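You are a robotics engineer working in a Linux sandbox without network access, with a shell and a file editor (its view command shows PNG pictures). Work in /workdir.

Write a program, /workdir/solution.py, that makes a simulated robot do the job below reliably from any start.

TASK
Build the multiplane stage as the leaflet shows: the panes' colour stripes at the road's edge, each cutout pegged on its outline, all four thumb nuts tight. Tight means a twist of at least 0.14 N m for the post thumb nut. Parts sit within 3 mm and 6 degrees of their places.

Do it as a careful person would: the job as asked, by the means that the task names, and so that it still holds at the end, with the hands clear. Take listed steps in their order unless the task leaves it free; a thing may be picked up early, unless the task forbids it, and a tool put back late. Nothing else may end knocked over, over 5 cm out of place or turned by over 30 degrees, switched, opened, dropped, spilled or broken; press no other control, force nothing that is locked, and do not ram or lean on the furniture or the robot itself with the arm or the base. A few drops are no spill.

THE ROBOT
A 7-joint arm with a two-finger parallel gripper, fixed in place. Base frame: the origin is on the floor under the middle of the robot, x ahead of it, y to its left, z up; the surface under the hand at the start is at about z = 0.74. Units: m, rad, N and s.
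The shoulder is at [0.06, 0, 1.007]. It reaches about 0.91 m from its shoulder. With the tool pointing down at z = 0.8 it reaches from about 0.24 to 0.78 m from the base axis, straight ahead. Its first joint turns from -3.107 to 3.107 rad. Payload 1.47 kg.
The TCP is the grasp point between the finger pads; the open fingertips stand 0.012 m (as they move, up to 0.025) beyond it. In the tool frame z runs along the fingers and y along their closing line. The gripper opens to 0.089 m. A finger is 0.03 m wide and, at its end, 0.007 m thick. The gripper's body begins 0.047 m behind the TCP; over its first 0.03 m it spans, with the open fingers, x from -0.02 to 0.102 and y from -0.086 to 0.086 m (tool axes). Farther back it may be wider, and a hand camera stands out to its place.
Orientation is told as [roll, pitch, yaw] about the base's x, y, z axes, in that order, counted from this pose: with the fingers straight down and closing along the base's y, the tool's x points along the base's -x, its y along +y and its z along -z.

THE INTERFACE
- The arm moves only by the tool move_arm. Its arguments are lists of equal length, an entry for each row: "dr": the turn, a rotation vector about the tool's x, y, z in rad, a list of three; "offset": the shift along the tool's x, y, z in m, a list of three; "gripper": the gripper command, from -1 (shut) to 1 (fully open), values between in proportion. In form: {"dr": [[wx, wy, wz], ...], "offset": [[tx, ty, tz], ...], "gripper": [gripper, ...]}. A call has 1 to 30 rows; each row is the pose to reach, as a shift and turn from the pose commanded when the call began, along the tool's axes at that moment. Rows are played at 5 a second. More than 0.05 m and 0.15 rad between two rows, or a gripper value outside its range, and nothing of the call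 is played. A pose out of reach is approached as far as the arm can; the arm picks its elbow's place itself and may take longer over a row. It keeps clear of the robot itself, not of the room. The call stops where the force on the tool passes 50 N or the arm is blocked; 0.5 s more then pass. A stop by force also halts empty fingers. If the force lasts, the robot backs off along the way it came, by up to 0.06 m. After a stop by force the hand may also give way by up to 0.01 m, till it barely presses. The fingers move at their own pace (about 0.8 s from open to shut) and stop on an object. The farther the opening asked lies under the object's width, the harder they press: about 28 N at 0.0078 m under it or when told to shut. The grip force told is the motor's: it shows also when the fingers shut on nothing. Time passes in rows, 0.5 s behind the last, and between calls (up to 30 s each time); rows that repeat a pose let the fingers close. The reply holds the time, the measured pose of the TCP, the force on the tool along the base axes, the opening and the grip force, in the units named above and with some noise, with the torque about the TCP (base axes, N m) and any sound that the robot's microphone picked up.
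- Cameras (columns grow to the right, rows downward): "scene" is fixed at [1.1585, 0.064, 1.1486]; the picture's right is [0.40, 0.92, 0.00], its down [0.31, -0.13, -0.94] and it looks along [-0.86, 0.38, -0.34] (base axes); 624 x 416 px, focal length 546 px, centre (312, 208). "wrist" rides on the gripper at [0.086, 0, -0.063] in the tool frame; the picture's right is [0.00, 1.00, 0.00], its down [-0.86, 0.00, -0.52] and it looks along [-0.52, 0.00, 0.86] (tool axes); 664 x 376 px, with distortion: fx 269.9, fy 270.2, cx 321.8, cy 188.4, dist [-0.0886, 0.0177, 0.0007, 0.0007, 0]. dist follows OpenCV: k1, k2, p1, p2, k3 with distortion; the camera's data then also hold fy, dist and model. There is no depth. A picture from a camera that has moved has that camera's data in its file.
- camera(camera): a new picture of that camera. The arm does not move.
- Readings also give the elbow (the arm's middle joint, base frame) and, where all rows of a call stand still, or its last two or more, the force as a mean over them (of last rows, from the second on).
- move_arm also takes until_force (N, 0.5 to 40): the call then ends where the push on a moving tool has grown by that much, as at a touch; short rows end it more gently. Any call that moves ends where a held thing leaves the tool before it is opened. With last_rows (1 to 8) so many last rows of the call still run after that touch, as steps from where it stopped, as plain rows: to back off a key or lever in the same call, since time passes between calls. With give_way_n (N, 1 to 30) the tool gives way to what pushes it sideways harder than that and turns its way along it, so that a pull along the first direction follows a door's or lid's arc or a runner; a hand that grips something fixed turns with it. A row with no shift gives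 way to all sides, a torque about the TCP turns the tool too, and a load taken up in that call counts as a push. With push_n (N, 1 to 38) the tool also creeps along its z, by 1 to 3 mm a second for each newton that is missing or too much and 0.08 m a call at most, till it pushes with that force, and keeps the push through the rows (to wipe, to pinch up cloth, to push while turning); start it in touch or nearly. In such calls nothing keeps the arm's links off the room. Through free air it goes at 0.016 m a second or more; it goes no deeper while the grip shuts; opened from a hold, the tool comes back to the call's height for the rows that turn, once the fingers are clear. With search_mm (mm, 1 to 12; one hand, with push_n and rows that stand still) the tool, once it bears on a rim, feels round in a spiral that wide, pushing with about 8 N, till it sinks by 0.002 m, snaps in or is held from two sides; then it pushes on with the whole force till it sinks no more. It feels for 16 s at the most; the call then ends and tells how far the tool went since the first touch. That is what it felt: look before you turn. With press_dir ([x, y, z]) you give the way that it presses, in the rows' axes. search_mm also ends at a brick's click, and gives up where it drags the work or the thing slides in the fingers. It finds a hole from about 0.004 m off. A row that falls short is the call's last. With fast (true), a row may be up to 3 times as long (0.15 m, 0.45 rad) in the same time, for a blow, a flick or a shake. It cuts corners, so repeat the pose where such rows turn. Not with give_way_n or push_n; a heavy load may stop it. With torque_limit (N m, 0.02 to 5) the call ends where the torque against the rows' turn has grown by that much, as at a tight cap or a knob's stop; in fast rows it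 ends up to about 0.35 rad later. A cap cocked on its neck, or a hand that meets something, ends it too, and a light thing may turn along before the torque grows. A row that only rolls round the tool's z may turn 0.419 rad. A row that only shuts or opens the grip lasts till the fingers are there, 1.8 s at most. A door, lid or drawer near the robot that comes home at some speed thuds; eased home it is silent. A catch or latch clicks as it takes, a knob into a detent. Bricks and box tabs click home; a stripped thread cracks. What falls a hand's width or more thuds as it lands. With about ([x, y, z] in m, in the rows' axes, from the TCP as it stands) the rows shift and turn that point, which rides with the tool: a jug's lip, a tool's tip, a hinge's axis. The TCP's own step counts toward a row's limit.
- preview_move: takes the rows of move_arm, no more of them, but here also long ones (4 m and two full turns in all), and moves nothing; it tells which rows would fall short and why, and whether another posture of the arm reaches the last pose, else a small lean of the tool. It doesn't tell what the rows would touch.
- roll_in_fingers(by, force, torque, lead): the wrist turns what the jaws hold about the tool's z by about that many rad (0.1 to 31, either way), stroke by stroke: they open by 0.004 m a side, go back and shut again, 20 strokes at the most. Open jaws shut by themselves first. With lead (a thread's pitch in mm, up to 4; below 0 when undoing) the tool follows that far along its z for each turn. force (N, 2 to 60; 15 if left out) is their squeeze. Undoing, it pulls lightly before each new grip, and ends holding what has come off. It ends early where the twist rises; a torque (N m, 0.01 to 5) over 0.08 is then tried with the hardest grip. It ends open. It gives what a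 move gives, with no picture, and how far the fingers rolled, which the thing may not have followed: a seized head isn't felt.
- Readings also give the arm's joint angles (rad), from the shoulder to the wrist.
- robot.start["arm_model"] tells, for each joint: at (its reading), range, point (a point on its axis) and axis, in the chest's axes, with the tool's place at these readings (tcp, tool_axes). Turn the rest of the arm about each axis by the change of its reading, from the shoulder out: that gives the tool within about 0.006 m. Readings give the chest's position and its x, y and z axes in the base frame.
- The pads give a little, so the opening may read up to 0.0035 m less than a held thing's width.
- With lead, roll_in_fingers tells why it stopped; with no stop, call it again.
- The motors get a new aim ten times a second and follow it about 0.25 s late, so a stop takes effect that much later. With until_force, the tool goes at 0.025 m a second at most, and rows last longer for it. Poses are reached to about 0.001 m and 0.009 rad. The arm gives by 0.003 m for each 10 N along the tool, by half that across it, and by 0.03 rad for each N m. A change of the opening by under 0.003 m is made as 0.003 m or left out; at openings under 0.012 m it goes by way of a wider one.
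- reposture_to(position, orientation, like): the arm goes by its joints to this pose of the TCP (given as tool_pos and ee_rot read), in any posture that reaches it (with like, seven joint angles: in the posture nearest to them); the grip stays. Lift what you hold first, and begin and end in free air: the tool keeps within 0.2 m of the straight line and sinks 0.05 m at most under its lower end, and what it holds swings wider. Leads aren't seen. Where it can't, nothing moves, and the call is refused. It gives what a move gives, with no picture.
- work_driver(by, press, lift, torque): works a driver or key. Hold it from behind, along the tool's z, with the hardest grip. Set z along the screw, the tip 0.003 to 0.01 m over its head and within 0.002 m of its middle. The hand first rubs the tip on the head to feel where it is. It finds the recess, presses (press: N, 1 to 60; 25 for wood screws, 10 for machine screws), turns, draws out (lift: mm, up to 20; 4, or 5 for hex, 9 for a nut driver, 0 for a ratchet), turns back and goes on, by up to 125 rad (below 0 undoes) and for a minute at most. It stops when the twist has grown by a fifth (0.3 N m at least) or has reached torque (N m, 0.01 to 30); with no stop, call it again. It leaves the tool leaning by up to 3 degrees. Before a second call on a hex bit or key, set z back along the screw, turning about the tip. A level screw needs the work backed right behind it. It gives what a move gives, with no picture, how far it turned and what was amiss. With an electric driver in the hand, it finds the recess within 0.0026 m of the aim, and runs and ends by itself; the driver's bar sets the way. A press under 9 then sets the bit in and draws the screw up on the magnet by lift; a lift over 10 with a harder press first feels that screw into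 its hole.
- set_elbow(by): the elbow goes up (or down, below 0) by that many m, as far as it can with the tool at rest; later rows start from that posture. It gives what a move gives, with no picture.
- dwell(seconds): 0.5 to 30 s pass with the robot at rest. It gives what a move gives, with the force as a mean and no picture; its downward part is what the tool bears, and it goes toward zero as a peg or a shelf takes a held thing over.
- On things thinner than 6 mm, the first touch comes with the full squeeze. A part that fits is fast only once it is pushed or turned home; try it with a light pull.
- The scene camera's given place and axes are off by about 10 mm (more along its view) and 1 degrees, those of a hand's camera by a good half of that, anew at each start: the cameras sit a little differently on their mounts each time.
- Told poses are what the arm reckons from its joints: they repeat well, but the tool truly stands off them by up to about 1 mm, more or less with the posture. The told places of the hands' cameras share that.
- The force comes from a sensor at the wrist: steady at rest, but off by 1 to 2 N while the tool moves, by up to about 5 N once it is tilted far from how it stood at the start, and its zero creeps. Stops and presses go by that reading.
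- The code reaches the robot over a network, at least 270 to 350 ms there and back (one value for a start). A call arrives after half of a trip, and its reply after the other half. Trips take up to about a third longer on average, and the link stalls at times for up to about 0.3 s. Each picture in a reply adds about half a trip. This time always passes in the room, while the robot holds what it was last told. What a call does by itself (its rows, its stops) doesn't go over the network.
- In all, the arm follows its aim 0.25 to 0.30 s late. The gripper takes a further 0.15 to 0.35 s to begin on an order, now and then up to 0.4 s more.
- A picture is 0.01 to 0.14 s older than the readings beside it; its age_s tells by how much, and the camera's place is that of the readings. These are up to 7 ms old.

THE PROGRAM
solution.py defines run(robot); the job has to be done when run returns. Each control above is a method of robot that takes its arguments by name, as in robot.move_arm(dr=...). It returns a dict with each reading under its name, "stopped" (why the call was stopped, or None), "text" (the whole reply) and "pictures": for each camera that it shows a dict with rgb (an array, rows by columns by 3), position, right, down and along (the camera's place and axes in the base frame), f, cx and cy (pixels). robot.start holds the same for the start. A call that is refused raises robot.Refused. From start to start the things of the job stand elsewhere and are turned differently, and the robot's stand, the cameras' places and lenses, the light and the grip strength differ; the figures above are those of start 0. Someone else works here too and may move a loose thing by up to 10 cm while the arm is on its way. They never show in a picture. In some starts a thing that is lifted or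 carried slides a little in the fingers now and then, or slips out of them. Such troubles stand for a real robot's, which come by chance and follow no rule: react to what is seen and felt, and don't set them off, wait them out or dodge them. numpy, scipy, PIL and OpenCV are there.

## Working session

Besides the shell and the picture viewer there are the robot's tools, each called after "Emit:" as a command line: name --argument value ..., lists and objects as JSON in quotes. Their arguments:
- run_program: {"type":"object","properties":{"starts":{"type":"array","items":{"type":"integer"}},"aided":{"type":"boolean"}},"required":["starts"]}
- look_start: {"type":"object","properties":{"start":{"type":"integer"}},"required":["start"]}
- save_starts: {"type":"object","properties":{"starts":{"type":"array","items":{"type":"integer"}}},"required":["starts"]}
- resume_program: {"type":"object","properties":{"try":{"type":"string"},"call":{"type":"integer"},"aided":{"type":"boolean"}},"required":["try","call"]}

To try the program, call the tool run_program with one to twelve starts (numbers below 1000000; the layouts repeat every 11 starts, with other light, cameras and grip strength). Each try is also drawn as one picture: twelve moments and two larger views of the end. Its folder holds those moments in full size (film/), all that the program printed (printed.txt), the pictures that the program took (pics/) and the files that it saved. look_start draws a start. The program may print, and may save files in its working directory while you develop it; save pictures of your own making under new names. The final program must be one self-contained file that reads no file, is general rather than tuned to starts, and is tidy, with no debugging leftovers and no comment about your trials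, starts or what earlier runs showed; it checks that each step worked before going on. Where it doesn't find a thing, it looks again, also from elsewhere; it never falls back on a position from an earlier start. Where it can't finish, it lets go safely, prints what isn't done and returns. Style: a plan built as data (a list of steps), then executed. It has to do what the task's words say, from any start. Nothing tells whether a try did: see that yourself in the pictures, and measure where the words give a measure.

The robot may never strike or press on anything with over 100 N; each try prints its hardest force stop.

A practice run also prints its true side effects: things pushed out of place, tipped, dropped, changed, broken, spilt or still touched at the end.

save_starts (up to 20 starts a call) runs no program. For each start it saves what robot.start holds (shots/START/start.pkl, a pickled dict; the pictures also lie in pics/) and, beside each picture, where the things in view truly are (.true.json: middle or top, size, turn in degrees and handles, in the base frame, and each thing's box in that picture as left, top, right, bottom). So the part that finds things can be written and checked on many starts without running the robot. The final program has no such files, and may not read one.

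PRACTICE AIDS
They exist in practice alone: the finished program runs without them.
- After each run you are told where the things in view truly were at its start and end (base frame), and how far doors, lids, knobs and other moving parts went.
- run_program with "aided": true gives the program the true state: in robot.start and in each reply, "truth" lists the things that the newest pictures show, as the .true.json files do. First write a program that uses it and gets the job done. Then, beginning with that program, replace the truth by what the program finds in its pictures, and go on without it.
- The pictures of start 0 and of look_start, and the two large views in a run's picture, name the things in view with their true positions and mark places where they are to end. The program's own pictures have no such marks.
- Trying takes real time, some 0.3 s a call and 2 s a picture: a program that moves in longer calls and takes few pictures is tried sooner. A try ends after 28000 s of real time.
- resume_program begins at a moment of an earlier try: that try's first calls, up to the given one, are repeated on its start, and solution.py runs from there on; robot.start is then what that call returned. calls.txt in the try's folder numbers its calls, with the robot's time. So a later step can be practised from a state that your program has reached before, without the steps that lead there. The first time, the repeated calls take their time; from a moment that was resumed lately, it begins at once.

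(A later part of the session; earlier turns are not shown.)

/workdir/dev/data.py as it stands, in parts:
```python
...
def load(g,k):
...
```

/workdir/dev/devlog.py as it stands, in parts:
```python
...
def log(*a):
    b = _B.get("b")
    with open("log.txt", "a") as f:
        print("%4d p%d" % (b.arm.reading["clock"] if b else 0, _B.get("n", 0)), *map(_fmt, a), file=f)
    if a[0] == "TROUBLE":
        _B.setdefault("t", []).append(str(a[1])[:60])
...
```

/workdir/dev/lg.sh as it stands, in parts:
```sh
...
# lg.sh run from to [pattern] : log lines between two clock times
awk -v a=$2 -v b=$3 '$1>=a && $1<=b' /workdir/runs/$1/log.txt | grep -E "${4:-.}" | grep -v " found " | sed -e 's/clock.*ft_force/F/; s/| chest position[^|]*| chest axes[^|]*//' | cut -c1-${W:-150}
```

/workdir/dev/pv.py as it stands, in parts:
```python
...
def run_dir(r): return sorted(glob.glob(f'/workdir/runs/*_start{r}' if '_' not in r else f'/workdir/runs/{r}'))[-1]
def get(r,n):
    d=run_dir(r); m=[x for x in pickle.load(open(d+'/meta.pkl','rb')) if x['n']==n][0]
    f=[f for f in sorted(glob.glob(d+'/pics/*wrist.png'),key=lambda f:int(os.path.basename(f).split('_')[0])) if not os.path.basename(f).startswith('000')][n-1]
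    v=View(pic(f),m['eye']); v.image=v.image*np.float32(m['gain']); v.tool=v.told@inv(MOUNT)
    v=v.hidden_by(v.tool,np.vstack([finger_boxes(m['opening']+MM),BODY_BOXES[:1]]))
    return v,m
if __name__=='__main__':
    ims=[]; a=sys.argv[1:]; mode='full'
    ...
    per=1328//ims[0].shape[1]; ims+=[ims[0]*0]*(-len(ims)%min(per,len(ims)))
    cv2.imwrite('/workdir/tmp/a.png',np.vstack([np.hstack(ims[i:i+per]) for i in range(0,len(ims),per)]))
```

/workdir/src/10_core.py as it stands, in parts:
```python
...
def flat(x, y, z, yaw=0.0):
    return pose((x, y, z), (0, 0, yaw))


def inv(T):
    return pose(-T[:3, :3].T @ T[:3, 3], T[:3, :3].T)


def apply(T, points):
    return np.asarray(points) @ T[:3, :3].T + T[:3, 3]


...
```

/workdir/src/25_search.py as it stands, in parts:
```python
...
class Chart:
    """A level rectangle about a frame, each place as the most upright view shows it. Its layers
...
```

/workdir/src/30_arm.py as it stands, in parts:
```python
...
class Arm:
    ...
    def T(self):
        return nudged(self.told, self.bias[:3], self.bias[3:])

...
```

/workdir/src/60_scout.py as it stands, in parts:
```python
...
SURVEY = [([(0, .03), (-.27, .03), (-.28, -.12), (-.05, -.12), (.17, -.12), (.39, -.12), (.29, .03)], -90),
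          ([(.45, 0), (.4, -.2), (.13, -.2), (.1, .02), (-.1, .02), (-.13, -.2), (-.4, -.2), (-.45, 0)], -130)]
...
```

Emit:
run_program --starts '[55,56,57,58,59,60,61,62,63,64,65]' --aided true

```text
start 55: the program crashed; ended at 84 s after 47 calls; force stops 0; side effects: none; picture: runs/014_start55/film.png
truly, at the start (base frame, m): tall riser middle [0.503, 0.392, 0.764], turned 9.0 degrees; tall riser middle [0.605, 0.37, 0.764], turned 0.0 degrees; pane with blue grips middle [0.555, 0.535, 0.765], turned 0.0 degrees; cloud cutout middle [0.357, 0.393, 0.758], turned 93.0 degrees; sun cutout middle [0.205, 0.323, 0.758], turned 0.0 degrees; medium riser middle [0.419, 0.34, 0.761], turned 175.0 degrees; medium riser middle [0.565, 0.37, 0.761], turned 0.0 degrees; pane with green grips middle [0.049, 0.344, 0.765], turned 170.0 degrees; house cutout middle [0.29, 0.323, 0.758], turned 0.0 degrees; tree cutout middle [0.205, 0.395, 0.758], turned 0.0 degrees; low riser middle [0.721, 0.486, 0.749], turned -28.0 degrees; low riser middle [0.645, 0.37, 0.758], turned 0.0 degrees; pane with purple grips middle [0.045, 0.535, 0.765], turned 0.0 degrees; skating cat cutout middle [0.376, 0.323, 0.758], turned 0.0 degrees; ramp cutout middle [0.289, 0.396, 0.758], turned 0.0 degrees; post thumb nut middle [0.184, 0.449, 0.755], turned -58.0 degrees
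truly, at the end (base frame, m): tall riser middle [0.503, 0.392, 0.764], turned 9.0 degrees; tall riser middle [0.605, 0.37, 0.764], turned 0.0 degrees; pane with blue grips middle [0.555, 0.535, 0.765], turned 0.0 degrees; cloud cutout middle [0.357, 0.393, 0.758], turned 93.0 degrees; sun cutout middle [0.205, 0.323, 0.758], turned 0.0 degrees; medium riser middle [0.419, 0.34, 0.761], turned 175.0 degrees; medium riser middle [0.565, 0.37, 0.761], turned 0.0 degrees; pane with green grips middle [0.049, 0.344, 0.765], turned 170.0 degrees; house cutout middle [0.29, 0.323, 0.758], turned 0.0 degrees; tree cutout middle [0.205, 0.395, 0.758], turned 0.0 degrees; low riser middle [0.721, 0.486, 0.749], turned -28.0 degrees; low riser middle [0.645, 0.37, 0.758], turned 0.0 degrees; pane with purple grips middle [0.045, 0.535, 0.765], turned 0.0 degrees; skating cat cutout middle [0.376, 0.323, 0.758], turned 0.0 degrees; ramp cutout middle [0.289, 0.396, 0.758], turned 0.0 degrees; post thumb nut middle [0.184, 0.449, 0.755], turned -58.0 degrees
Traceback (most recent call last):
  File "solution.py", line 1785, in run
    b.first_survey(); w = b.world
    ~~~~~~~~~~~~~~^^
  File "solution.py", line 1321, in first_survey
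    self.find_parts(views)
    ~~~~~~~~~~~~~~~^^^^^^^
  File "solution.py", line 1335, in find_parts
    views = views + self.look_round(places, turn)
                    ~~~~~~~~~~~~~~~^^^^^^^^^^^^^^
  File "solution.py", line 1308, in look_round
    return [self.look_at(apply(stage, (x, y, 0)), yaw_of(stage) + turn * DEG) for x, y in places]
            ~~~~~~~~~~~~^^^^^^^^^^^^^^^^^^^^^^^^^^^^^^^^^^^^^^^^^^^^^^^^^^^^^
  File "solution.py", line 1265, in look_at
    self.travel(self.aloft(overlook(point, yaw, lean, distance)))
    ~~~~~~~~~~~^^^^^^^^^^^^^^^^^^^^^^^^^^^^^^^^^^^^^^^^^^^^^^^^^^
  File "solution.py", line 1257, in travel
    raise Trouble(stop)
<run_path>.Trouble: the arm fell short

start 56: the program ran to its end; ended at 620 s after 326 calls; force stops 0; side effects: none; picture: runs/014_start56/film.png
truly, at the start (base frame, m): tall riser middle [0.704, 0.038, 0.764], turned -46.0 degrees; tall riser middle [0.78, -0.111, 0.755], turned 173.0 degrees; pane with blue grips middle [0.806, 0.163, 0.765], turned -45.0 degrees; cloud cutout middle [0.581, 0.192, 0.758], turned -45.0 degrees; sun cutout middle [0.388, 0.247, 0.756], turned -34.0 degrees; medium riser middle [0.612, 0.124, 0.761], turned -45.0 degrees; medium riser middle [0.901, 0.011, 0.752], turned -40.0 degrees; pane with green grips middle [0.292, 0.449, 0.765], turned -35.0 degrees; house cutout middle [0.465, 0.214, 0.758], turned 140.0 degrees; tree cutout middle [0.44, 0.307, 0.757], turned 158.0 degrees; low riser middle [0.633, 0.043, 0.758], turned -29.0 degrees; low riser middle [0.753, -0.018, 0.758], turned -45.0 degrees; pane with purple grips middle [0.445, 0.523, 0.765], turned -45.0 degrees; skating cat cutout middle [0.529, 0.14, 0.758], turned -45.0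 degrees; ramp cutout middle [0.52, 0.252, 0.758], turned -45.0 degrees; post thumb nut middle [0.439, 0.395, 0.755], turned 22.0 degrees
truly, at the end (base frame, m): tall riser middle [0.667, 0.28, 0.774], turned -45.0 degrees; tall riser middle [0.562, 0.384, 0.774], turned -45.0 degrees; pane with blue grips middle [0.806, 0.163, 0.765], turned -45.0 degrees; cloud cutout middle [0.581, 0.192, 0.758], turned -45.0 degrees; sun cutout middle [0.444, 0.132, 0.747], turned -152.0 degrees; medium riser middle [0.612, 0.124, 0.761], turned -45.0 degrees; medium riser middle [0.901, 0.011, 0.752], turned -40.0 degrees; pane with green grips middle [0.292, 0.449, 0.765], turned -35.0 degrees; house cutout middle [0.469, 0.228, 0.758], turned -135.0 degrees; tree cutout middle [0.44, 0.307, 0.757], turned 158.0 degrees; low riser middle [0.633, 0.043, 0.758], turned -29.0 degrees; low riser middle [0.753, -0.018, 0.758], turned -45.0 degrees; pane with purple grips middle [0.443, 0.528, 0.765], turned -42.0 degrees; skating cat cutout middle [0.529, 0.14, 0.758], turned -45.0 degrees; ramp cutout middle [0.533, 0.228, 0.754], turned -7.0 degrees; post thumb nut middle [0.437, 0.396, 0.755], turned 8.0 degrees
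2 ['thumb nut', 'low riser', 'sun', 'thumb nut', 'low riser', 'ramp', 'purple pane']

start 57: the program ran to its end; ended at 1187 s after 617 calls; force stops 0; side effects: none; picture: runs/014_start57/film.png
truly, at the start (base frame, m): tall riser middle [0.635, 0.37, 0.764], turned 0.0 degrees; tall riser middle [0.755, 0.37, 0.764], turned 0.0 degrees; pane with blue grips middle [0.744, 0.545, 0.765], turned 173.0 degrees; cloud cutout middle [0.525, 0.396, 0.758], turned 0.0 degrees; sun cutout middle [0.306, 0.27, 0.751], turned 101.0 degrees; medium riser middle [0.595, 0.37, 0.761], turned 0.0 degrees; medium riser middle [0.715, 0.37, 0.761], turned 0.0 degrees; pane with green grips middle [0.195, 0.365, 0.765], turned 0.0 degrees; house cutout middle [0.442, 0.282, 0.754], turned -29.0 degrees; tree cutout middle [0.355, 0.395, 0.758], turned 0.0 degrees; low riser middle [0.675, 0.37, 0.758], turned 0.0 degrees; low riser middle [0.862, 0.346, 0.754], turned -98.0 degrees; pane with purple grips middle [0.121, 0.582, 0.763], turned 76.0 degrees; skating cat cutout middle [0.526, 0.323, 0.758], turned 0.0 degrees; ramp cutout middle [0.439, 0.396, 0.758], turned 0.0 degrees; post thumb nut middle [0.296, 0.481, 0.755], turned -111.0 degrees
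truly, at the end (base frame, m): tall riser middle [0.524, 0.521, 0.774], turned 0.0 degrees; tall riser middle [0.377, 0.52, 0.774], turned 180.0 degrees; pane with blue grips middle [0.451, 0.52, 0.797], turned 0.0 degrees; cloud cutout middle [0.525, 0.396, 0.758], turned -4.0 degrees; sun cutout middle [0.418, 0.433, 0.756], turned -94.0 degrees; medium riser middle [0.439, 0.526, 0.804], turned 0.0 degrees; medium riser middle [0.705, 0.365, 0.761], turned 1.0 degrees; pane with green grips middle [0.187, 0.364, 0.765], turned -2.0 degrees; house cutout middle [0.442, 0.282, 0.754], turned -30.0 degrees; tree cutout middle [0.355, 0.395, 0.758], turned 0.0 degrees; low riser middle [0.675, 0.37, 0.758], turned 0.0 degrees; low riser middle [0.862, 0.346, 0.754], turned -98.0 degrees; pane with purple grips middle [0.121, 0.582, 0.763], turned 76.0 degrees; skating cat cutout middle [0.483, 0.433, 0.758], turned -41.0 degrees; ramp cutout middle [0.519, 0.434, 0.764], turned 133.0 degrees; post thumb nut middle [0.296, 0.481, 0.755], turned -111.0 degrees
5 ['thumb nut', 'medium riser', 'ramp', 'medium riser', 'cat', 'thumb nut', 'green pane']

start 58: the program crashed; ended at 230 s after 135 calls; force stops 0; side effects: none; picture: runs/014_start58/film.png
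truly, at the start (base frame, m): tall riser middle [0.535, 0.42, 0.764], turned 0.0 degrees; tall riser middle [0.655, 0.42, 0.764], turned 0.0 degrees; pane with blue grips middle [0.605, 0.585, 0.765], turned 0.0 degrees; cloud cutout middle [0.437, 0.47, 0.756], turned 139.0 degrees; sun cutout middle [0.239, 0.325, 0.748], turned 6.0 degrees; medium riser middle [0.495, 0.42, 0.761], turned 0.0 degrees; medium riser middle [0.615, 0.42, 0.761], turned 0.0 degrees; pane with green grips middle [0.095, 0.415, 0.765], turned 0.0 degrees; house cutout middle [0.308, 0.366, 0.756], turned 19.0 degrees; tree cutout middle [0.255, 0.445, 0.758], turned 0.0 degrees; low riser middle [0.575, 0.42, 0.758], turned 0.0 degrees; low riser middle [0.755, 0.439, 0.755], turned -88.0 degrees; pane with purple grips middle [0.095, 0.585, 0.765], turned 0.0 degrees; skating cat cutout middle [0.426, 0.373, 0.758], turned 0.0 degrees; ramp cutout middle [0.339, 0.446, 0.758], turned 0.0 degrees; post thumb nut middle [0.233, 0.532, 0.755], turned 0.0 degrees
truly, at the end (base frame, m): tall riser middle [0.535, 0.42, 0.764], turned 0.0 degrees; tall riser middle [0.655, 0.42, 0.764], turned 0.0 degrees; pane with blue grips middle [0.605, 0.585, 0.765], turned 0.0 degrees; cloud cutout middle [0.296, 0.675, 0.752], turned -139.0 degrees; sun cutout middle [0.239, 0.325, 0.748], turned 6.0 degrees; medium riser middle [0.495, 0.42, 0.761], turned 0.0 degrees; medium riser middle [0.5, 0.51, 0.785], turned 2.0 degrees; pane with green grips middle [0.095, 0.415, 0.765], turned 0.0 degrees; house cutout middle [0.308, 0.366, 0.756], turned 19.0 degrees; tree cutout middle [0.255, 0.445, 0.758], turned 0.0 degrees; low riser middle [0.575, 0.42, 0.758], turned 0.0 degrees; low riser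 middle [0.755, 0.439, 0.755], turned -88.0 degrees; pane with purple grips middle [0.167, 0.58, 0.768], turned 0.0 degrees; skating cat cutout middle [0.426, 0.373, 0.758], turned 0.0 degrees; ramp cutout middle [0.377, 0.457, 0.76], turned -41.0 degrees; post thumb nut middle [0.242, 0.529, 0.755], turned -25.0 degrees
Traceback (most recent call last):
  File "solution.py", line 1824, in run
    for places, turn in SURVEY: b.look_round(places, turn)
                                ~~~~~~~~~~~~^^^^^^^^^^^^^^
  File "solution.py", line 1308, in look_round
    return [self.look_at(apply(stage, (x, y, 0)), yaw_of(stage) + turn * DEG) for x, y in places]
            ~~~~~~~~~~~~^^^^^^^^^^^^^^^^^^^^^^^^^^^^^^^^^^^^^^^^^^^^^^^^^^^^^
  File "solution.py", line 1265, in look_at
    self.travel(self.aloft(overlook(point, yaw, lean, distance)))
    ~~~~~~~~~~~^^^^^^^^^^^^^^^^^^^^^^^^^^^^^^^^^^^^^^^^^^^^^^^^^^
  File "solution.py", line 1257, in travel
    raise Trouble(stop)
<run_path>.Trouble: the arm fell short

start 59: the program ran to its end; ended at 588 s after 327 calls; force stops 0; side effects: none; picture: runs/014_start59/film.png
truly, at the start (base frame, m): tall riser middle [0.488, -0.451, 0.755], turned 119.0 degrees; tall riser middle [0.52, -0.305, 0.764], turned -90.0 degrees; pane with blue grips middle [0.685, -0.255, 0.765], turned -90.0 degrees; cloud cutout middle [0.569, -0.05, 0.755], turned -28.0 degrees; sun cutout middle [0.465, 0.066, 0.756], turned -21.0 degrees; medium riser middle [0.459, -0.141, 0.761], turned 72.0 degrees; medium riser middle [0.52, -0.265, 0.761], turned -90.0 degrees; pane with green grips middle [0.515, 0.255, 0.765], turned -90.0 degrees; house cutout middle [0.473, 0.01, 0.758], turned -90.0 degrees; tree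 cutout middle [0.545, 0.095, 0.758], turned -90.0 degrees; low riser middle [0.52, -0.225, 0.758], turned -90.0 degrees; low riser middle [0.461, -0.35, 0.758], turned 86.0 degrees; pane with purple grips middle [0.685, 0.255, 0.765], turned -90.0 degrees; skating cat cutout middle [0.473, -0.075, 0.758], turned -90.0 degrees; ramp cutout middle [0.546, 0.011, 0.758], turned -90.0 degrees; post thumb nut middle [0.632, 0.117, 0.755], turned -90.0 degrees
truly, at the end (base frame, m): tall riser middle [0.671, -0.074, 0.774], turned 89.0 degrees; tall riser middle [0.671, 0.074, 0.774], turned -90.0 degrees; pane with blue grips middle [0.686, -0.245, 0.765], turned -91.0 degrees; cloud cutout middle [0.558, -0.12, 0.755], turned -31.0 degrees; sun cutout middle [0.481, 0.062, 0.756], turned -30.0 degrees; medium riser middle [0.562, -0.08, 0.765], turned -180.0 degrees; medium riser middle [0.594, -0.146, 0.758], turned 0.0 degrees; pane with green grips middle [0.515, 0.255, 0.765], turned -90.0 degrees; house cutout middle [0.473, 0.01, 0.758], turned -90.0 degrees; tree cutout middle [0.545, 0.095, 0.758], turned -90.0 degrees; low riser middle [0.52, -0.225, 0.758], turned -90.0 degrees; low riser middle [0.461, -0.35, 0.758], turned 86.0 degrees; pane with purple grips middle [0.685, 0.255, 0.765], turned -90.0 degrees; skating cat cutout middle [0.473, -0.074, 0.758], turned -85.0 degrees; ramp cutout middle [0.546, 0.011, 0.758], turned -90.0 degrees; post thumb nut middle [0.508, -0.03, 0.755], turned -133.0 degrees
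2 ['sun', 'medium riser', 'thumb nut', 'cloud', 'medium riser', 'thumb nut', 'blue pane']

start 60: the program crashed; ended at 669 s after 381 calls; force stops 0; side effects: none; picture: runs/014_start60/film.png
truly, at the start (base frame, m): tall riser middle [0.535, 0.37, 0.764], turned 0.0 degrees; tall riser middle [0.655, 0.37, 0.764], turned 0.0 degrees; pane with blue grips middle [0.605, 0.535, 0.765], turned 0.0 degrees; cloud cutout middle [0.434, 0.418, 0.757], turned -102.0 degrees; sun cutout middle [0.252, 0.295, 0.756], turned 170.0 degrees; medium riser middle [0.495, 0.37, 0.761], turned 0.0 degrees; medium riser middle [0.62, 0.394, 0.761], turned 3.0 degrees; pane with green grips middle [-0.002, 0.345, 0.762], turned -166.0 degrees; house cutout middle [0.34, 0.323, 0.758], turned 0.0 degrees; tree cutout middle [0.226, 0.362, 0.755], turned -167.0 degrees; low riser middle [0.575, 0.37, 0.758], turned 0.0 degrees; low riser middle [0.803, 0.395, 0.749], turned -151.0 degrees; pane with purple grips middle [0.095, 0.535, 0.765], turned 0.0 degrees; skating cat cutout middle [0.426, 0.323, 0.758], turned 0.0 degrees; ramp cutout middle [0.339, 0.396, 0.758], turned 0.0 degrees; post thumb nut middle [0.239, 0.493, 0.755], turned 160.0 degrees
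truly, at the end (base frame, m): tall riser middle [0.424, 0.52, 0.774], turned 0.0 degrees; tall riser middle [0.276, 0.52, 0.774], turned 0.0 degrees; pane with blue grips middle [0.351, 0.519, 0.797], turned 0.0 degrees; cloud cutout middle [0.32, 0.551, 0.793], turned 0.0 degrees; sun cutout middle [0.387, 0.552, 0.793], turned 179.0 degrees; medium riser middle [0.495, 0.37, 0.761], turned 0.0 degrees; medium riser middle [0.621, 0.394, 0.761], turned 3.0 degrees; pane with green grips middle [-0.002, 0.345, 0.762], turned -166.0 degrees; house cutout middle [0.35, 0.345, 0.761], turned 45.0 degrees; tree cutout middle [0.226, 0.362, 0.755], turned -167.0 degrees; low riser middle [0.599, 0.37, 0.758], turned 1.0 degrees; low riser middle [0.803, 0.395, 0.749], turned -151.0 degrees; pane with purple grips middle [0.095, 0.535, 0.765], turned 0.0 degrees; skating cat cutout middle [0.426, 0.323, 0.758], turned 0.0 degrees; ramp cutout middle [0.392, 0.428, 0.763], turned -22.0 degrees; post thumb nut middle [0.153, 0.439, 0.755], turned 70.0 degrees
Traceback (most recent call last):
  File "solution.py", line 1824, in run
    for places, turn in SURVEY: b.look_round(places, turn)
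                                ~~~~~~~~~~~~^^^^^^^^^^^^^^
  File "solution.py", line 1308, in look_round
    return [self.look_at(apply(stage, (x, y, 0)), yaw_of(stage) + turn * DEG) for x, y in places]
            ~~~~~~~~~~~~^^^^^^^^^^^^^^^^^^^^^^^^^^^^^^^^^^^^^^^^^^^^^^^^^^^^^
  File "solution.py", line 1265, in look_at
    self.travel(self.aloft(overlook(point, yaw, lean, distance)))
    ~~~~~~~~~~~^^^^^^^^^^^^^^^^^^^^^^^^^^^^^^^^^^^^^^^^^^^^^^^^^^
  File "solution.py", line 1257, in travel
    raise Trouble(stop)
<run_path>.Trouble: the arm fell short

start 61: the program crashed; ended at 690 s after 394 calls; force stops 0; side effects: none; picture: runs/014_start61/film.png
truly, at the start (base frame, m): tall riser middle [0.51, 0.507, 0.764], turned -172.0 degrees; tall riser middle [0.655, 0.37, 0.764], turned 0.0 degrees; pane with blue grips middle [0.703, 0.538, 0.762], turned 179.0 degrees; cloud cutout middle [0.425, 0.396, 0.758], turned 0.0 degrees; sun cutout middle [0.19, 0.29, 0.756], turned -30.0 degrees; medium riser middle [0.495, 0.37, 0.761], turned 0.0 degrees; medium riser middle [0.615, 0.37, 0.761], turned 0.0 degrees; pane with green grips middle [0.021, 0.394, 0.765], turned 175.0 degrees; house cutout middle [0.322, 0.271, 0.75], turned 99.0 degrees; tree cutout middle [0.21, 0.371, 0.755], turned -91.0 degrees; low riser middle [0.575, 0.37, 0.758], turned 0.0 degrees; low riser middle [0.733, 0.372, 0.756], turned -138.0 degrees; pane with purple grips middle [0.095, 0.535, 0.765], turned 0.0 degrees; skating cat cutout middle [0.426, 0.323, 0.758], turned 0.0 degrees; ramp cutout middle [0.317, 0.381, 0.757], turned -43.0 degrees; post thumb nut middle [0.221, 0.424, 0.755], turned -14.0 degrees
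truly, at the end (base frame, m): tall riser middle [0.425, 0.52, 0.774], turned 180.0 degrees; tall riser middle [0.277, 0.52, 0.774], turned 0.0 degrees; pane with blue grips middle [0.351, 0.519, 0.797], turned 0.0 degrees; cloud cutout middle [0.321, 0.551, 0.793], turned 0.0 degrees; medium riser middle [0.424, 0.521, 0.804], turned 0.0 degrees; medium riser middle [0.277, 0.521, 0.804], turned 0.0 degrees; pane with green grips middle [0.123, 0.433, 0.77], turned 122.0 degrees; house cutout middle [0.315, 0.434, 0.755], turned 53.0 degrees; tree cutout middle [0.206, 0.369, 0.756], turned -108.0 degrees; low riser middle [0.515, 0.427, 0.758], turned 0.0 degrees; low riser middle [0.733, 0.372, 0.756], turned -138.0 degrees; pane with purple grips middle [0.095, 0.535, 0.765], turned 0.0 degrees; skating cat cutout middle [0.389, 0.376, 0.757], turned -20.0 degrees; ramp cutout middle [0.316, 0.355, 0.754], turned -7.0 degrees; post thumb nut middle [0.221, 0.424, 0.755], turned -14.0 degrees; post thumb nut middle [0.378, 0.347, 0.755], turned 114.0 degrees
Traceback (most recent call last):
  File "solution.py", line 1824, in run
    for places, turn in SURVEY: b.look_round(places, turn)
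                                ~~~~~~~~~~~~^^^^^^^^^^^^^^
  File "solution.py", line 1308, in look_round
    return [self.look_at(apply(stage, (x, y, 0)), yaw_of(stage) + turn * DEG) for x, y in places]
            ~~~~~~~~~~~~^^^^^^^^^^^^^^^^^^^^^^^^^^^^^^^^^^^^^^^^^^^^^^^^^^^^^
  File "solution.py", line 1265, in look_at
    self.travel(self.aloft(overlook(point, yaw, lean, distance)))
    ~~~~~~~~~~~^^^^^^^^^^^^^^^^^^^^^^^^^^^^^^^^^^^^^^^^^^^^^^^^^^
  File "solution.py", line 1257, in travel
    raise Trouble(stop)
<run_path>.Trouble: the arm fell short

start 62: the program crashed; ended at 738 s after 413 calls; force stops 0; side effects: none; picture: runs/014_start62/film.png
truly, at the start (base frame, m): tall riser middle [0.485, 0.42, 0.764], turned 0.0 degrees; tall riser middle [0.751, 0.41, 0.755], turned 19.0 degrees; pane with blue grips middle [0.555, 0.585, 0.765], turned 0.0 degrees; cloud cutout middle [0.375, 0.446, 0.758], turned 0.0 degrees; sun cutout middle [0.18, 0.326, 0.751], turned 21.0 degrees; medium riser middle [0.445, 0.42, 0.761], turned 0.0 degrees; medium riser middle [0.565, 0.42, 0.761], turned 0.0 degrees; pane with green grips middle [0.025, 0.415, 0.765], turned -174.0 degrees; house cutout middle [0.276, 0.314, 0.747], turned -136.0 degrees; tree cutout middle [0.182, 0.422, 0.755], turned 120.0 degrees; low riser middle [0.525, 0.42, 0.758], turned 0.0 degrees; low riser middle [0.645, 0.42, 0.758], turned 0.0 degrees; pane with purple grips middle [0.045, 0.585, 0.765], turned 0.0 degrees; skating cat cutout middle [0.376, 0.373, 0.758], turned 0.0 degrees; ramp cutout middle [0.289, 0.446, 0.758], turned 0.0 degrees; post thumb nut middle [0.183, 0.532, 0.755], turned 0.0 degrees
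truly, at the end (base frame, m): tall riser middle [0.374, 0.57, 0.774], turned 0.0 degrees; tall riser middle [0.227, 0.571, 0.774], turned 0.0 degrees; pane with blue grips middle [0.301, 0.569, 0.797], turned 0.0 degrees; cloud cutout middle [0.271, 0.601, 0.793], turned 0.0 degrees; sun cutout middle [0.338, 0.602, 0.793], turned 0.0 degrees; medium riser middle [0.445, 0.42, 0.761], turned 0.0 degrees; medium riser middle [0.565, 0.42, 0.761], turned 0.0 degrees; pane with green grips middle [0.106, 0.545, 0.776], turned 80.0 degrees; house cutout middle [0.259, 0.5, 0.763], turned 88.0 degrees; tree cutout middle [0.182, 0.422, 0.755], turned 120.0 degrees; low riser middle [0.525, 0.421, 0.758], turned 0.0 degrees; low riser middle [0.761, 0.449, 0.749], turned -8.0 degrees; pane with purple grips middle [0.045, 0.585, 0.765], turned 0.0 degrees; skating cat cutout middle [0.376, 0.373, 0.758], turned 0.0 degrees; ramp cutout middle [0.361, 0.493, 0.756], turned -118.0 degrees; post thumb nut middle [0.235, 0.406, 0.755], turned -96.0 degrees
Traceback (most recent call last):
  File "solution.py", line 1824, in run
    for places, turn in SURVEY: b.look_round(places, turn)
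                                ~~~~~~~~~~~~^^^^^^^^^^^^^^
  File "solution.py", line 1308, in look_round
    return [self.look_at(apply(stage, (x, y, 0)), yaw_of(stage) + turn * DEG) for x, y in places]
            ~~~~~~~~~~~~^^^^^^^^^^^^^^^^^^^^^^^^^^^^^^^^^^^^^^^^^^^^^^^^^^^^^
  File "solution.py", line 1265, in look_at
    self.travel(self.aloft(overlook(point, yaw, lean, distance)))
    ~~~~~~~~~~~^^^^^^^^^^^^^^^^^^^^^^^^^^^^^^^^^^^^^^^^^^^^^^^^^^
  File "solution.py", line 1257, in travel
    raise Trouble(stop)
<run_path>.Trouble: the arm fell short

start 63: the program ran to its end; ended at 785 s after 431 calls; force stops 0; side effects: none; picture: runs/014_start63/film.png
truly, at the start (base frame, m): tall riser middle [0.32, -0.485, 0.764], turned -90.0 degrees; tall riser middle [0.332, -0.755, 0.755], turned 77.0 degrees; pane with blue grips middle [0.485, -0.555, 0.765], turned -90.0 degrees; cloud cutout middle [0.347, -0.375, 0.758], turned -90.0 degrees; sun cutout middle [0.269, -0.23, 0.757], turned -105.0 degrees; medium riser middle [0.32, -0.445, 0.761], turned -90.0 degrees; medium riser middle [0.286, -0.581, 0.761], turned -70.0 degrees; pane with green grips middle [0.315, -0.045, 0.765], turned -90.0 degrees; house cutout middle [0.273, -0.29, 0.758], turned -90.0 degrees; tree cutout middle [0.368, -0.22, 0.757], turned -101.0 degrees; low riser middle [0.32, -0.525, 0.758], turned -90.0 degrees; low riser middle [0.32, -0.645, 0.758], turned -90.0 degrees; pane with purple grips middle [0.485, 0.036, 0.764], turned 92.0 degrees; skating cat cutout middle [0.273, -0.375, 0.758], turned -90.0 degrees; ramp cutout middle [0.346, -0.289, 0.758], turned -90.0 degrees; post thumb nut middle [0.432, -0.183, 0.755], turned -90.0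 degrees
truly, at the end (base frame, m): tall riser middle [0.471, -0.374, 0.774], turned -90.0 degrees; tall riser middle [0.471, -0.225, 0.774], turned 90.0 degrees; pane with blue grips middle [0.485, -0.555, 0.765], turned -90.0 degrees; cloud cutout middle [0.347, -0.375, 0.758], turned -90.0 degrees; sun cutout middle [0.269, -0.23, 0.757], turned -105.0 degrees; medium riser middle [0.32, -0.445, 0.761], turned -90.0 degrees; medium riser middle [0.301, -0.626, 0.761], turned 106.0 degrees; pane with green grips middle [0.315, -0.045, 0.765], turned -90.0 degrees; house cutout middle [0.273, -0.29, 0.758], turned -90.0 degrees; tree cutout middle [0.403, -0.241, 0.772], turned -78.0 degrees; low riser middle [0.32, -0.525, 0.758], turned -90.0 degrees; low riser middle [0.321, -0.649, 0.758], turned -84.0 degrees; pane with purple grips middle [0.485, 0.014, 0.765], turned 80.0 degrees; skating cat cutout middle [0.273, -0.375, 0.758], turned -90.0 degrees; ramp cutout middle [0.346, -0.289, 0.758], turned -90.0 degrees; post thumb nut middle [0.424, -0.135, 0.755], turned -173.0 degrees
2 ['medium riser', 'low riser', 'tree', 'thumb nut', 'thumb nut', 'house', 'purple pane']

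start 64: the program crashed; ended at 665 s after 351 calls; force stops 0; side effects: none; picture: runs/014_start64/film.png
truly, at the start (base frame, m): tall riser middle [0.535, 0.42, 0.764], turned 0.0 degrees; tall riser middle [0.735, 0.467, 0.762], turned 70.0 degrees; pane with blue grips middle [0.605, 0.585, 0.765], turned 0.0 degrees; cloud cutout middle [0.408, 0.466, 0.755], turned -1.0 degrees; sun cutout middle [0.248, 0.323, 0.747], turned -13.0 degrees; medium riser middle [0.479, 0.414, 0.761], turned -176.0 degrees; medium riser middle [0.615, 0.42, 0.761], turned 0.0 degrees; pane with green grips middle [0.095, 0.415, 0.765], turned 0.0 degrees; house cutout middle [0.338, 0.326, 0.752], turned -53.0 degrees; tree cutout middle [0.255, 0.445, 0.758], turned 0.0 degrees; low riser middle [0.575, 0.42, 0.758], turned 0.0 degrees; low riser middle [0.802, 0.361, 0.749], turned 119.0 degrees; pane with purple grips middle [0.095, 0.585, 0.765], turned 0.0 degrees; skating cat cutout middle [0.426, 0.373, 0.758], turned 0.0 degrees; ramp cutout middle [0.339, 0.446, 0.758], turned 0.0 degrees; post thumb nut middle [0.238, 0.501, 0.755], turned -96.0 degrees
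truly, at the end (base frame, m): tall riser middle [0.425, 0.57, 0.774], turned 0.0 degrees; tall riser middle [0.276, 0.57, 0.774], turned -179.0 degrees; pane with blue grips middle [0.605, 0.585, 0.765], turned 0.0 degrees; cloud cutout middle [0.291, 0.409, 0.755], turned -46.0 degrees; sun cutout middle [0.248, 0.322, 0.747], turned -12.0 degrees; medium riser middle [0.479, 0.414, 0.761], turned -176.0 degrees; medium riser middle [0.523, 0.506, 0.766], turned -90.0 degrees; pane with green grips middle [0.159, 0.465, 0.768], turned 4.0 degrees; house cutout middle [0.222, 0.489, 0.755], turned 74.0 degrees; tree cutout middle [0.254, 0.445, 0.758], turned -2.0 degrees; low riser middle [0.576, 0.422, 0.758], turned 0.0 degrees; low riser middle [0.802, 0.361, 0.749], turned 119.0 degrees; pane with purple grips middle [0.095, 0.585, 0.765], turned 0.0 degrees; skating cat cutout middle [0.426, 0.373, 0.758], turned 0.0 degrees; ramp cutout middle [0.339, 0.446, 0.758], turned 0.0 degrees; post thumb nut middle [0.309, 0.479, 0.755], turned 18.0 degrees
Traceback (most recent call last):
  File "solution.py", line 1824, in run
    for places, turn in SURVEY: b.look_round(places, turn)
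                                ~~~~~~~~~~~~^^^^^^^^^^^^^^
  File "solution.py", line 1308, in look_round
    return [self.look_at(apply(stage, (x, y, 0)), yaw_of(stage) + turn * DEG) for x, y in places]
            ~~~~~~~~~~~~^^^^^^^^^^^^^^^^^^^^^^^^^^^^^^^^^^^^^^^^^^^^^^^^^^^^^
  File "solution.py", line 1265, in look_at
    self.travel(self.aloft(overlook(point, yaw, lean, distance)))
    ~~~~~~~~~~~^^^^^^^^^^^^^^^^^^^^^^^^^^^^^^^^^^^^^^^^^^^^^^^^^^
  File "solution.py", line 1257, in travel
    raise Trouble(stop)
<run_path>.Trouble: the arm fell short

start 65: the program crashed; ended at 482 s after 274 calls; force stops 0; side effects: none; picture: runs/014_start65/film.png
truly, at the start (base frame, m): tall riser middle [0.535, 0.37, 0.764], turned 0.0 degrees; tall riser middle [0.655, 0.37, 0.764], turned 0.0 degrees; pane with blue grips middle [0.605, 0.535, 0.765], turned 0.0 degrees; cloud cutout middle [0.425, 0.396, 0.758], turned 0.0 degrees; sun cutout middle [0.255, 0.277, 0.751], turned 62.0 degrees; medium riser middle [0.495, 0.37, 0.761], turned 0.0 degrees; medium riser middle [0.615, 0.37, 0.761], turned 0.0 degrees; pane with green grips middle [0.095, 0.365, 0.765], turned 0.0 degrees; house cutout middle [0.338, 0.294, 0.756], turned -116.0 degrees; tree cutout middle [0.255, 0.395, 0.758], turned 0.0 degrees; low riser middle [0.575, 0.37, 0.758], turned 0.0 degrees; low riser middle [0.741, 0.399, 0.755], turned -154.0 degrees; pane with purple grips middle [0.057, 0.548, 0.763], turned -84.0 degrees; skating cat cutout middle [0.426, 0.323, 0.758], turned 0.0 degrees; ramp cutout middle [0.339, 0.396, 0.758], turned 0.0 degrees; post thumb nut middle [0.233, 0.482, 0.755], turned 0.0 degrees
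truly, at the end (base frame, m): tall riser middle [0.276, 0.52, 0.774], turned 0.0 degrees; tall riser middle [0.425, 0.52, 0.774], turned 0.0 degrees; pane with blue grips middle [0.605, 0.535, 0.765], turned 0.0 degrees; cloud cutout middle [0.426, 0.354, 0.762], turned -13.0 degrees; sun cutout middle [0.255, 0.277, 0.751], turned 62.0 degrees; medium riser middle [0.495, 0.37, 0.761], turned 0.0 degrees; medium riser middle [0.562, 0.416, 0.761], turned 0.0 degrees; pane with green grips middle [0.224, 0.413, 0.772], turned -21.0 degrees; house cutout middle [0.338, 0.294, 0.756], turned -117.0 degrees; tree cutout middle [0.254, 0.394, 0.758], turned -2.0 degrees; low riser middle [0.532, 0.419, 0.764], turned 8.0 degrees; low riser middle [0.741, 0.399, 0.755], turned -154.0 degrees; pane with purple grips middle [0.057, 0.548, 0.763], turned -84.0 degrees; skating cat cutout middle [0.426, 0.322, 0.758], turned -1.0 degrees; ramp cutout middle [0.41, 0.391, 0.765], turned 149.0 degrees; post thumb nut middle [0.383, 0.362, 0.755], turned -29.0 degrees
Traceback (most recent call last):
  File "solution.py", line 1824, in run
    for places, turn in SURVEY: b.look_round(places, turn)
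                                ~~~~~~~~~~~~^^^^^^^^^^^^^^
  File "solution.py", line 1308, in look_round
    return [self.look_at(apply(stage, (x, y, 0)), yaw_of(stage) + turn * DEG) for x, y in places]
            ~~~~~~~~~~~~^^^^^^^^^^^^^^^^^^^^^^^^^^^^^^^^^^^^^^^^^^^^^^^^^^^^^
  File "solution.py", line 1265, in look_at
    self.travel(self.aloft(overlook(point, yaw, lean, distance)))
    ~~~~~~~~~~~^^^^^^^^^^^^^^^^^^^^^^^^^^^^^^^^^^^^^^^^^^^^^^^^^^
  File "solution.py", line 1257, in travel
    raise Trouble(stop)
<run_path>.Trouble: the arm fell short
```

```bash
cd /workdir; for s in 55 58 60 61 62 64 65; do grep "off aim" runs/014_start$s/log.txt | tail -1 | sed 's/.*joint angles/q/' | cut -c1-220; done; grep -E "missing|TROUBLE" runs/014_start*/log.txt | grep -v "missing \[\]" | cut -c6-130; grep -E "DROPPED" runs/014_start*/log.txt | cut -c15-110 | sed 's/\/log.txt//' | head -80
```

```text
q: [1.578, -0.897, 0.307, 2.789, -0.045, 1.016, 0.949] | elbow: [0.0451, -0.1978, 1.2291] | out of reach, approached as far as the arm can: row 1 (row 1: the arm would meet the robot's body; short by 0.038 m and 0.0 rad)
q: [3.053, -0.778, -0.764, 2.506, -0.883, 1.365, 1.826] | elbow: [0.2409, 0.0201, 1.242] | out of reach, approached as far as the arm can: row 1 (row 1: the arm would meet the robot's body; short by 0.03 m and 0.0 rad) |
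q: [1.56, -0.915, 0.319, 2.798, -0.026, 1.016, 0.927] | elbow: [0.0411, -0.2022, 1.2249] | out of reach, approached as far as the arm can: row 1 (row 1: the arm would meet the robot's body; short by 0.035 m and 0.0 rad) 
q: [1.716, -0.874, 0.204, 2.789, -0.161, 1.025, 1.061] | elbow: [0.0771, -0.1908, 1.234] | out of reach, approached as far as the arm can: row 1 (row 1: the arm would meet the robot's body; short by 0.033 m and 0.0 rad) 
q: [3.053, -0.756, -0.775, 2.506, -0.878, 1.344, 1.822] | elbow: [0.2361, 0.0209, 1.2461] | out of reach, approached as far as the arm can: row 1 (row 1: the arm would meet the robot's body; short by 0.039 m and 0.0 rad)
q: [3.058, -0.782, -0.737, 2.459, -0.857, 1.414, 1.803] | elbow: [0.2409, 0.0201, 1.2421] | out of reach, approached as far as the arm can: row 1 (row 1: the arm would meet the robot's body; short by 0.038 m and 0.0 rad)
q: [1.772, -0.853, 0.155, 2.779, -0.206, 1.033, 1.107] | elbow: [0.0891, -0.1849, 1.2391] | out of reach, approached as far as the arm can: row 1 (row 1: the arm would meet the robot's body; short by 0.032 m and 0.0 rad)
014_start56/log.txt: 365 p47 TROUBLE the tall riser slipped out of the fingers
014_start56/log.txt: 437 p60 TROUBLE the low riser lies otherwise than it seemed
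014_start56/log.txt: 478 p67 TROUBLE the low riser lies otherwise than it seemed
014_start57/log.txt:  66 p15 TROUBLE stopped in row 5: the held thing left the tool; the commanded pose is now the measured o
014_start57/log.txt: 488 p70 TROUBLE the sun isn't where it was
014_start57/log.txt: 565 p87 TROUBLE there's no way to grip the sun
014_start57/log.txt: 639 p104 TROUBLE there's no way to grip the sun
014_start57/log.txt: 716 p121 TROUBLE there's no way to grip the sun
014_start57/log.txt: 789 p138 TROUBLE there's no way to grip the sun
014_start57/log.txt: 867 p155 TROUBLE there's no way to grip the sun
014_start57/log.txt: 950 p172 TROUBLE there's no way to grip the sun
014_start57/log.txt: 950 p172 TROUBLE there's no way to grip the sun
014_start58/log.txt:  59 p14 TROUBLE the low riser lies otherwise than it seemed
014_start59/log.txt: 423 p56 TROUBLE something is in the way of the thumb nut
014_start59/log.txt: 426 p57 TROUBLE the cloud isn't where it was
014_start59/log.txt: 457 p62 TROUBLE something is in the way of the thumb nut
014_start60/log.txt: 183 p30 TROUBLE the thumb nut isn't where it was
014_start60/log.txt: 585 p88 TROUBLE something is in the way of the medium riser
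014_start60/log.txt: 612 p92 TROUBLE the arm fell short
014_start62/log.txt: 283 p40 TROUBLE stopped in row 3: the held thing left the tool; the commanded pose is now the measured o
014_start62/log.txt: 463 p66 TROUBLE the sun lies otherwise than it seemed
014_start63/log.txt:  93 p16 TROUBLE stopped in row 4: the held thing left the tool; the commanded pose is now the measured o
014_start63/log.txt: 158 p27 TROUBLE stopped in row 5: the held thing left the tool; the commanded pose is now the measured o
014_start63/log.txt: 263 p43 TROUBLE stopped in row 5: the held thing left the tool; the commanded pose is now the measured o
014_start63/log.txt: 543 p79 TROUBLE stopped in row 5: the held thing left the tool; the commanded pose is now the measured o
014_start63/log.txt: 544 p80 TROUBLE the low riser lies otherwise than it seemed
014_start64/log.txt: 271 p35 TROUBLE stopped in row 5: the held thing left the tool; the commanded pose is now the measured o
014_start64/log.txt: 499 p66 TROUBLE stopped in row 5: the held thing left the tool; the commanded pose is now the measured o
56: 434 p59 DROPPED thumb nut 0 3 <-168.6 -79.4 131.5 y-0.2 t0.3>
56: 457 p63 DROPPED sun 0 3 <-100.4 -223.0 137.5 y10.4 t22.3>
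56: 475 p66 DROPPED thumb nut 3 7 <-72.6 -46.7 133.1 y14.9 t0.4>
56: 497 p70 DROPPED ramp 0 3 <-10.2 -124.8 131.3 y-0.1 t0.5>
56: 517 p73 DROPPED purple pane 0 3 <-255.1 14.6 122.6 y0.7 t0.3>
57: 975 p175 DROPPED thumb nut 0 3 <132.8 -141.1 130.9 y-0.9 t0.3>
57: 995 p178 DROPPED medium riser 4 8 <74.0 2.2 142.7 y-0.0 t0.4>
57:1013 p181 DROPPED ramp 0 3 <-8.5 -125.2 131.1 y-0.7 t0.3>
57:1031 p184 DROPPED medium riser 0 3 <255.1 -154.9 140.7 y-0.4 t0.3>
57:1049 p187 DROPPED cat 1 5 <0.5 -47.3 131.0 y0.1 t0.3>
57:1066 p190 DROPPED thumb nut 2 6 <-44.7 -67.5 131.8 y25.6 t0.4>
57:1083 p193 DROPPED green pane 0 3 <-256.0 -154.1 119.7 y-0.0 t0.3>
58:  77 p17 DROPPED medium riser 3 7 <73.1 -0.6 141.8 y0.0 t0.4>
58:  95 p20 DROPPED ramp 0 3 <-10.9 -124.2 131.8 y0.1 t0.6>
58: 116 p23 DROPPED thumb nut 2 6 <-99.6 -41.0 132.0 y-41.8 t0.4>
58: 136 p26 DROPPED cloud 11 15 <-5.7 1.7 133.1 y28.9 t2.0>
58: 158 p29 DROPPED thumb nut 11 15 <-78.4 -37.7 131.2 y-105.6 t0.3>
58: 176 p32 DROPPED purple pane 3 7 <-0.5 1.4 120.7 y0.1 t0.3>
59: 393 p51 DROPPED sun 0 4 <-37.6 -141.3 132.8 y81.1 t1.0>
59: 411 p54 DROPPED medium riser 2 6 <102.2 -21.1 142.7 y0.3 t0.5>
59: 446 p60 DROPPED medium riser 1 5 <85.8 -35.3 143.3 y177.0 t0.2>
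59: 474 p65 DROPPED blue pane 0 3 <254.2 15.4 121.7 y0.1 t0.7>
60: 516 p77 DROPPED low riser 0 3 <225.2 -149.3 136.7 y-0.1 t0.3>
60: 535 p80 DROPPED thumb nut 0 3 <-72.6 -49.2 129.7 y14.9 t0.4>
60: 553 p83 DROPPED ramp 0 3 <30.8 -34.5 131.7 y-0.1 t0.3>
60: 572 p86 DROPPED house 0 4 <-28.5 -63.4 132.2 y0.4 t0.3>
60: 605 p91 DROPPED thumb nut 0 3 <-132.1 -94.7 130.4 y0.1 t0.2>
61: 550 p76 DROPPED thumb nut 0 3 <-175.7 -79.6 130.4 y89.8 t0.2>
61: 569 p79 DROPPED low riser 1 5 <99.5 -25.2 136.0 y-0.1 t0.4>
61: 588 p82 DROPPED cat 0 3 <75.2 -197.3 131.3 y0.1 t0.2>
61: 608 p85 DROPPED house 5 9 <-35.7 -87.4 135.4 y34.5 t10.7>
61: 627 p88 DROPPED thumb nut 1 5 <33.4 -50.2 131.5 y9.5 t0.3>
61: 646 p91 DROPPED green pane 6 10 <-192.9 -73.8 132.7 y102.5 t5.5>
62: 558 p79 DROPPED low riser 0 3 <225.2 -147.9 137.6 y0.1 t0.3>
62: 575 p82 DROPPED thumb nut 0 3 <31.2 -161.5 133.0 y-0.6 t0.4>
62: 598 p85 DROPPED house 10 14 <-35.2 -64.9 134.6 y-35.5 t4.3>
62: 615 p88 DROPPED ramp 0 3 <31.7 -34.9 133.3 y0.3 t0.5>
62: 636 p91 DROPPED low riser 0 4 <202.0 -80.4 136.9 y-0.3 t0.4>
62: 655 p94 DROPPED thumb nut 4 8 <-80.3 -53.4 132.2 y53.6 t0.3>
62: 680 p97 DROPPED green pane 16 20 <-55.5 -31.1 121.0 y37.1 t0.4>
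63: 564 p83 DROPPED tree 0 3 <-79.6 -100.9 135.2 y-11.6 t6.8>
63: 582 p86 DROPPED thumb nut 0 4 <-92.7 -24.1 131.1 y24.1 t0.4>
63: 600 p89 DROPPED thumb nut 0 3 <-165.1 -46.4 131.2 y0.1 t0.3>
63: 618 p92 DROPPED house 0 3 <-10.4 -197.2 131.9 y0.2 t0.7>
63: 642 p95 DROPPED purple pane 0 4 <-282.8 11.8 135.3 y152.7 t7.3>
64: 517 p69 DROPPED tree 0 3 <-94.5 -126.2 134.2 y0.0 t0.4>
64: 535 p72 DROPPED medium riser 2 6 <102.6 -21.0 142.2 y-0.0 t0.5>
64: 553 p75 DROPPED thumb nut 0 3 <-164.9 -69.2 132.3 y105.0 t0.2>
64: 579 p78 DROPPED house 3 7 <-31.5 -52.3 133.3 y-12.0 t5.9>
64: 596 p81 DROPPED thumb nut 4 8 <-62.8 -61.4 130.7 y38.2 t0.3>
64: 614 p84 DROPPED green pane 1 5 <-95.3 -57.8 120.2 y-0.1 t0.4>
65: 317 p46 DROPPED low riser 0 4 <124.7 -49.9 136.8 y0.0 t0.2>
65: 337 p49 DROPPED cloud 0 3 <74.9 -123.0 132.7 y0.2 t0.4>
65: 353 p52 DROPPED ramp 0 3 <-11.1 -123.4 133.1 y-0.2 t0.3>
65: 372 p55 DROPPED medium riser 0 4 <155.8 -64.1 141.9 y-0.0 t0.4>
65: 394 p58 DROPPED thumb nut 9 13 <-73.3 -48.0 131.7 y90.3 t0.2>
65: 411 p61 DROPPED thumb nut 0 3 <-165.0 -46.0 130.4 y59.9 t0.2>
65: 430 p64 DROPPED green pane 3 7 <-32.7 -18.8 123.1 y0.2 t0.4>
```

```bash
cd /workdir/dev; cat > dropdata.py <<'E'
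from pv import *
def survey(s):
    r=f'014_start{s}'; L=open(run_dir(r)+'/log.txt').read().split('\n')
    n0=[int(l.split()[1][1:]) for l in L if ' SURVEY' in l][0]
    M=pickle.load(open(run_dir(r)+'/meta.pkl','rb')); last=M[-1]['n']
    close=[int(l.split()[1][1:]) for l in L if ' CLOSE' in l]
    end=close[0] if close else last
    views=[get(r,n)[0] for n in range(n0+1,end+1)]
    cl=[get(r,n)[0] for n in range(end+1,last+1)]
    tr=pickle.load(open(run_dir(r)+'/truth.pkl','rb')); things={}
    for x in tr[n0:]:
        for t in x or []: things[t['name'],tuple(np.round(t['centre'],2))]=t
    return views,cl,get(r,end)[1],list(things.values())
if __name__=='__main__':
    ims=[]
    for s in sys.argv[1:]:
        views,cl,m,things=survey(s)
        c=Chart(views[:7],m['stage']@flat(0,-0.06,0),(0.66,0.42)).picture[::-1]
        im=np.clip(c,0,255).astype(np.uint8)[...,::-1].copy(); cv2.putText(im,s,(3,14),0,.5,(0,0,255),1); ims.append(im)
    ims+=[ims[0]*0]*(len(ims)%2)
    cv2.imwrite('/workdir/tmp/a.png',np.vstack([np.hstack(ims[i:i+2]) for i in range(0,len(ims),2)]))
E
python dropdata.py 57 59 60 61 62 63; python - <<'E'
from dropdata import *
for s in (56,57,58,59,60,61,62,63,64,65):
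    try: v,c,m,th=survey(s)
    except Exception as e: print(s,e); continue
    out=[]
    for t in th:
        c=np.array(t['centre'])
        if any(x in t["name"] for x in ("riser", "cutout", "pane", "nut")) and not any(np.linalg.norm(T[:2,3]-c[:2])<0.008 and n.split()[0].replace('thumb','nut') in t['name'] for n,T,_ in m['parts']):
            p=apply(inv(m['stage']),c)*1000; out.append('%s(%d,%d,%d t%d)'%(t['name'].replace(' cutout','').replace('post thumb ','').replace('pane with ','').replace(' riser','R').replace(' grips','').replace('skating ',''),*p,t['tilt']))
    print(s,len(v),*out)
E
```

```text
56 15 sun(20,-263,-11 t180) lowR(217,-192,0 t0) lowR(345,-150,0 t0) purple(-260,16,6 t0) ramp(15,-132,-4 t16) nut(-170,-81,-3 t0)
57 15 sun(-33,-87,-3 t22) mediumR(-12,5,44 t0) mediumR(253,-154,1 t0) green(-264,-156,5 t0) cat(31,-86,-1 t9) ramp(67,-85,4 t158)
58 13 cloud(-55,105,-7 t163) mediumR(148,-59,25 t0) lowR(223,-149,-1 t0) purple(-184,10,8 t6) ramp(25,-112,0 t50) nut(-109,-40,-4 t0)
59 15 blue(244,15,6 t0) cloud(119,-112,-3 t21) sun(-62,-189,-2 t22) mediumR(79,-108,6 t94) mediumR(145,-76,0 t90)
60 13 mediumR(271,-125,1 t0) green(-350,-174,2 t7) house(1,-174,1 t169) lowR(249,-149,-1 t0) ramp(42,-91,3 t90)
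61 13 green(-226,-85,10 t1) house(-34,-84,-4 t12) lowR(165,-91,-1 t0) cat(39,-142,-2 t17) ramp(-33,-163,-5 t16)
62 13 green(-193,-25,18 t8) house(-40,-70,5 t157) lowR(225,-148,0 t0) lowR(461,-120,-8 t90) ramp(61,-77,-1 t15)
63 15 sun(-70,-200,-1 t6) mediumR(325,-167,1 t180) house(-10,-196,0 t0) tree(-60,-66,13 t118) lowR(224,-149,-1 t0) purple(-315,15,6 t4) nut(-166,-45,-3 t0)
64 13 mediumR(172,-64,6 t92) green(-191,-105,9 t5) house(-128,-81,-3 t10) tree(-96,-125,0 t0) lowR(225,-148,0 t0)
65 13 cloud(76,-165,3 t90) mediumR(212,-102,2 t0) green(-125,-106,13 t3) lowR(182,-99,5 t5) ramp(60,-128,6 t160)
```

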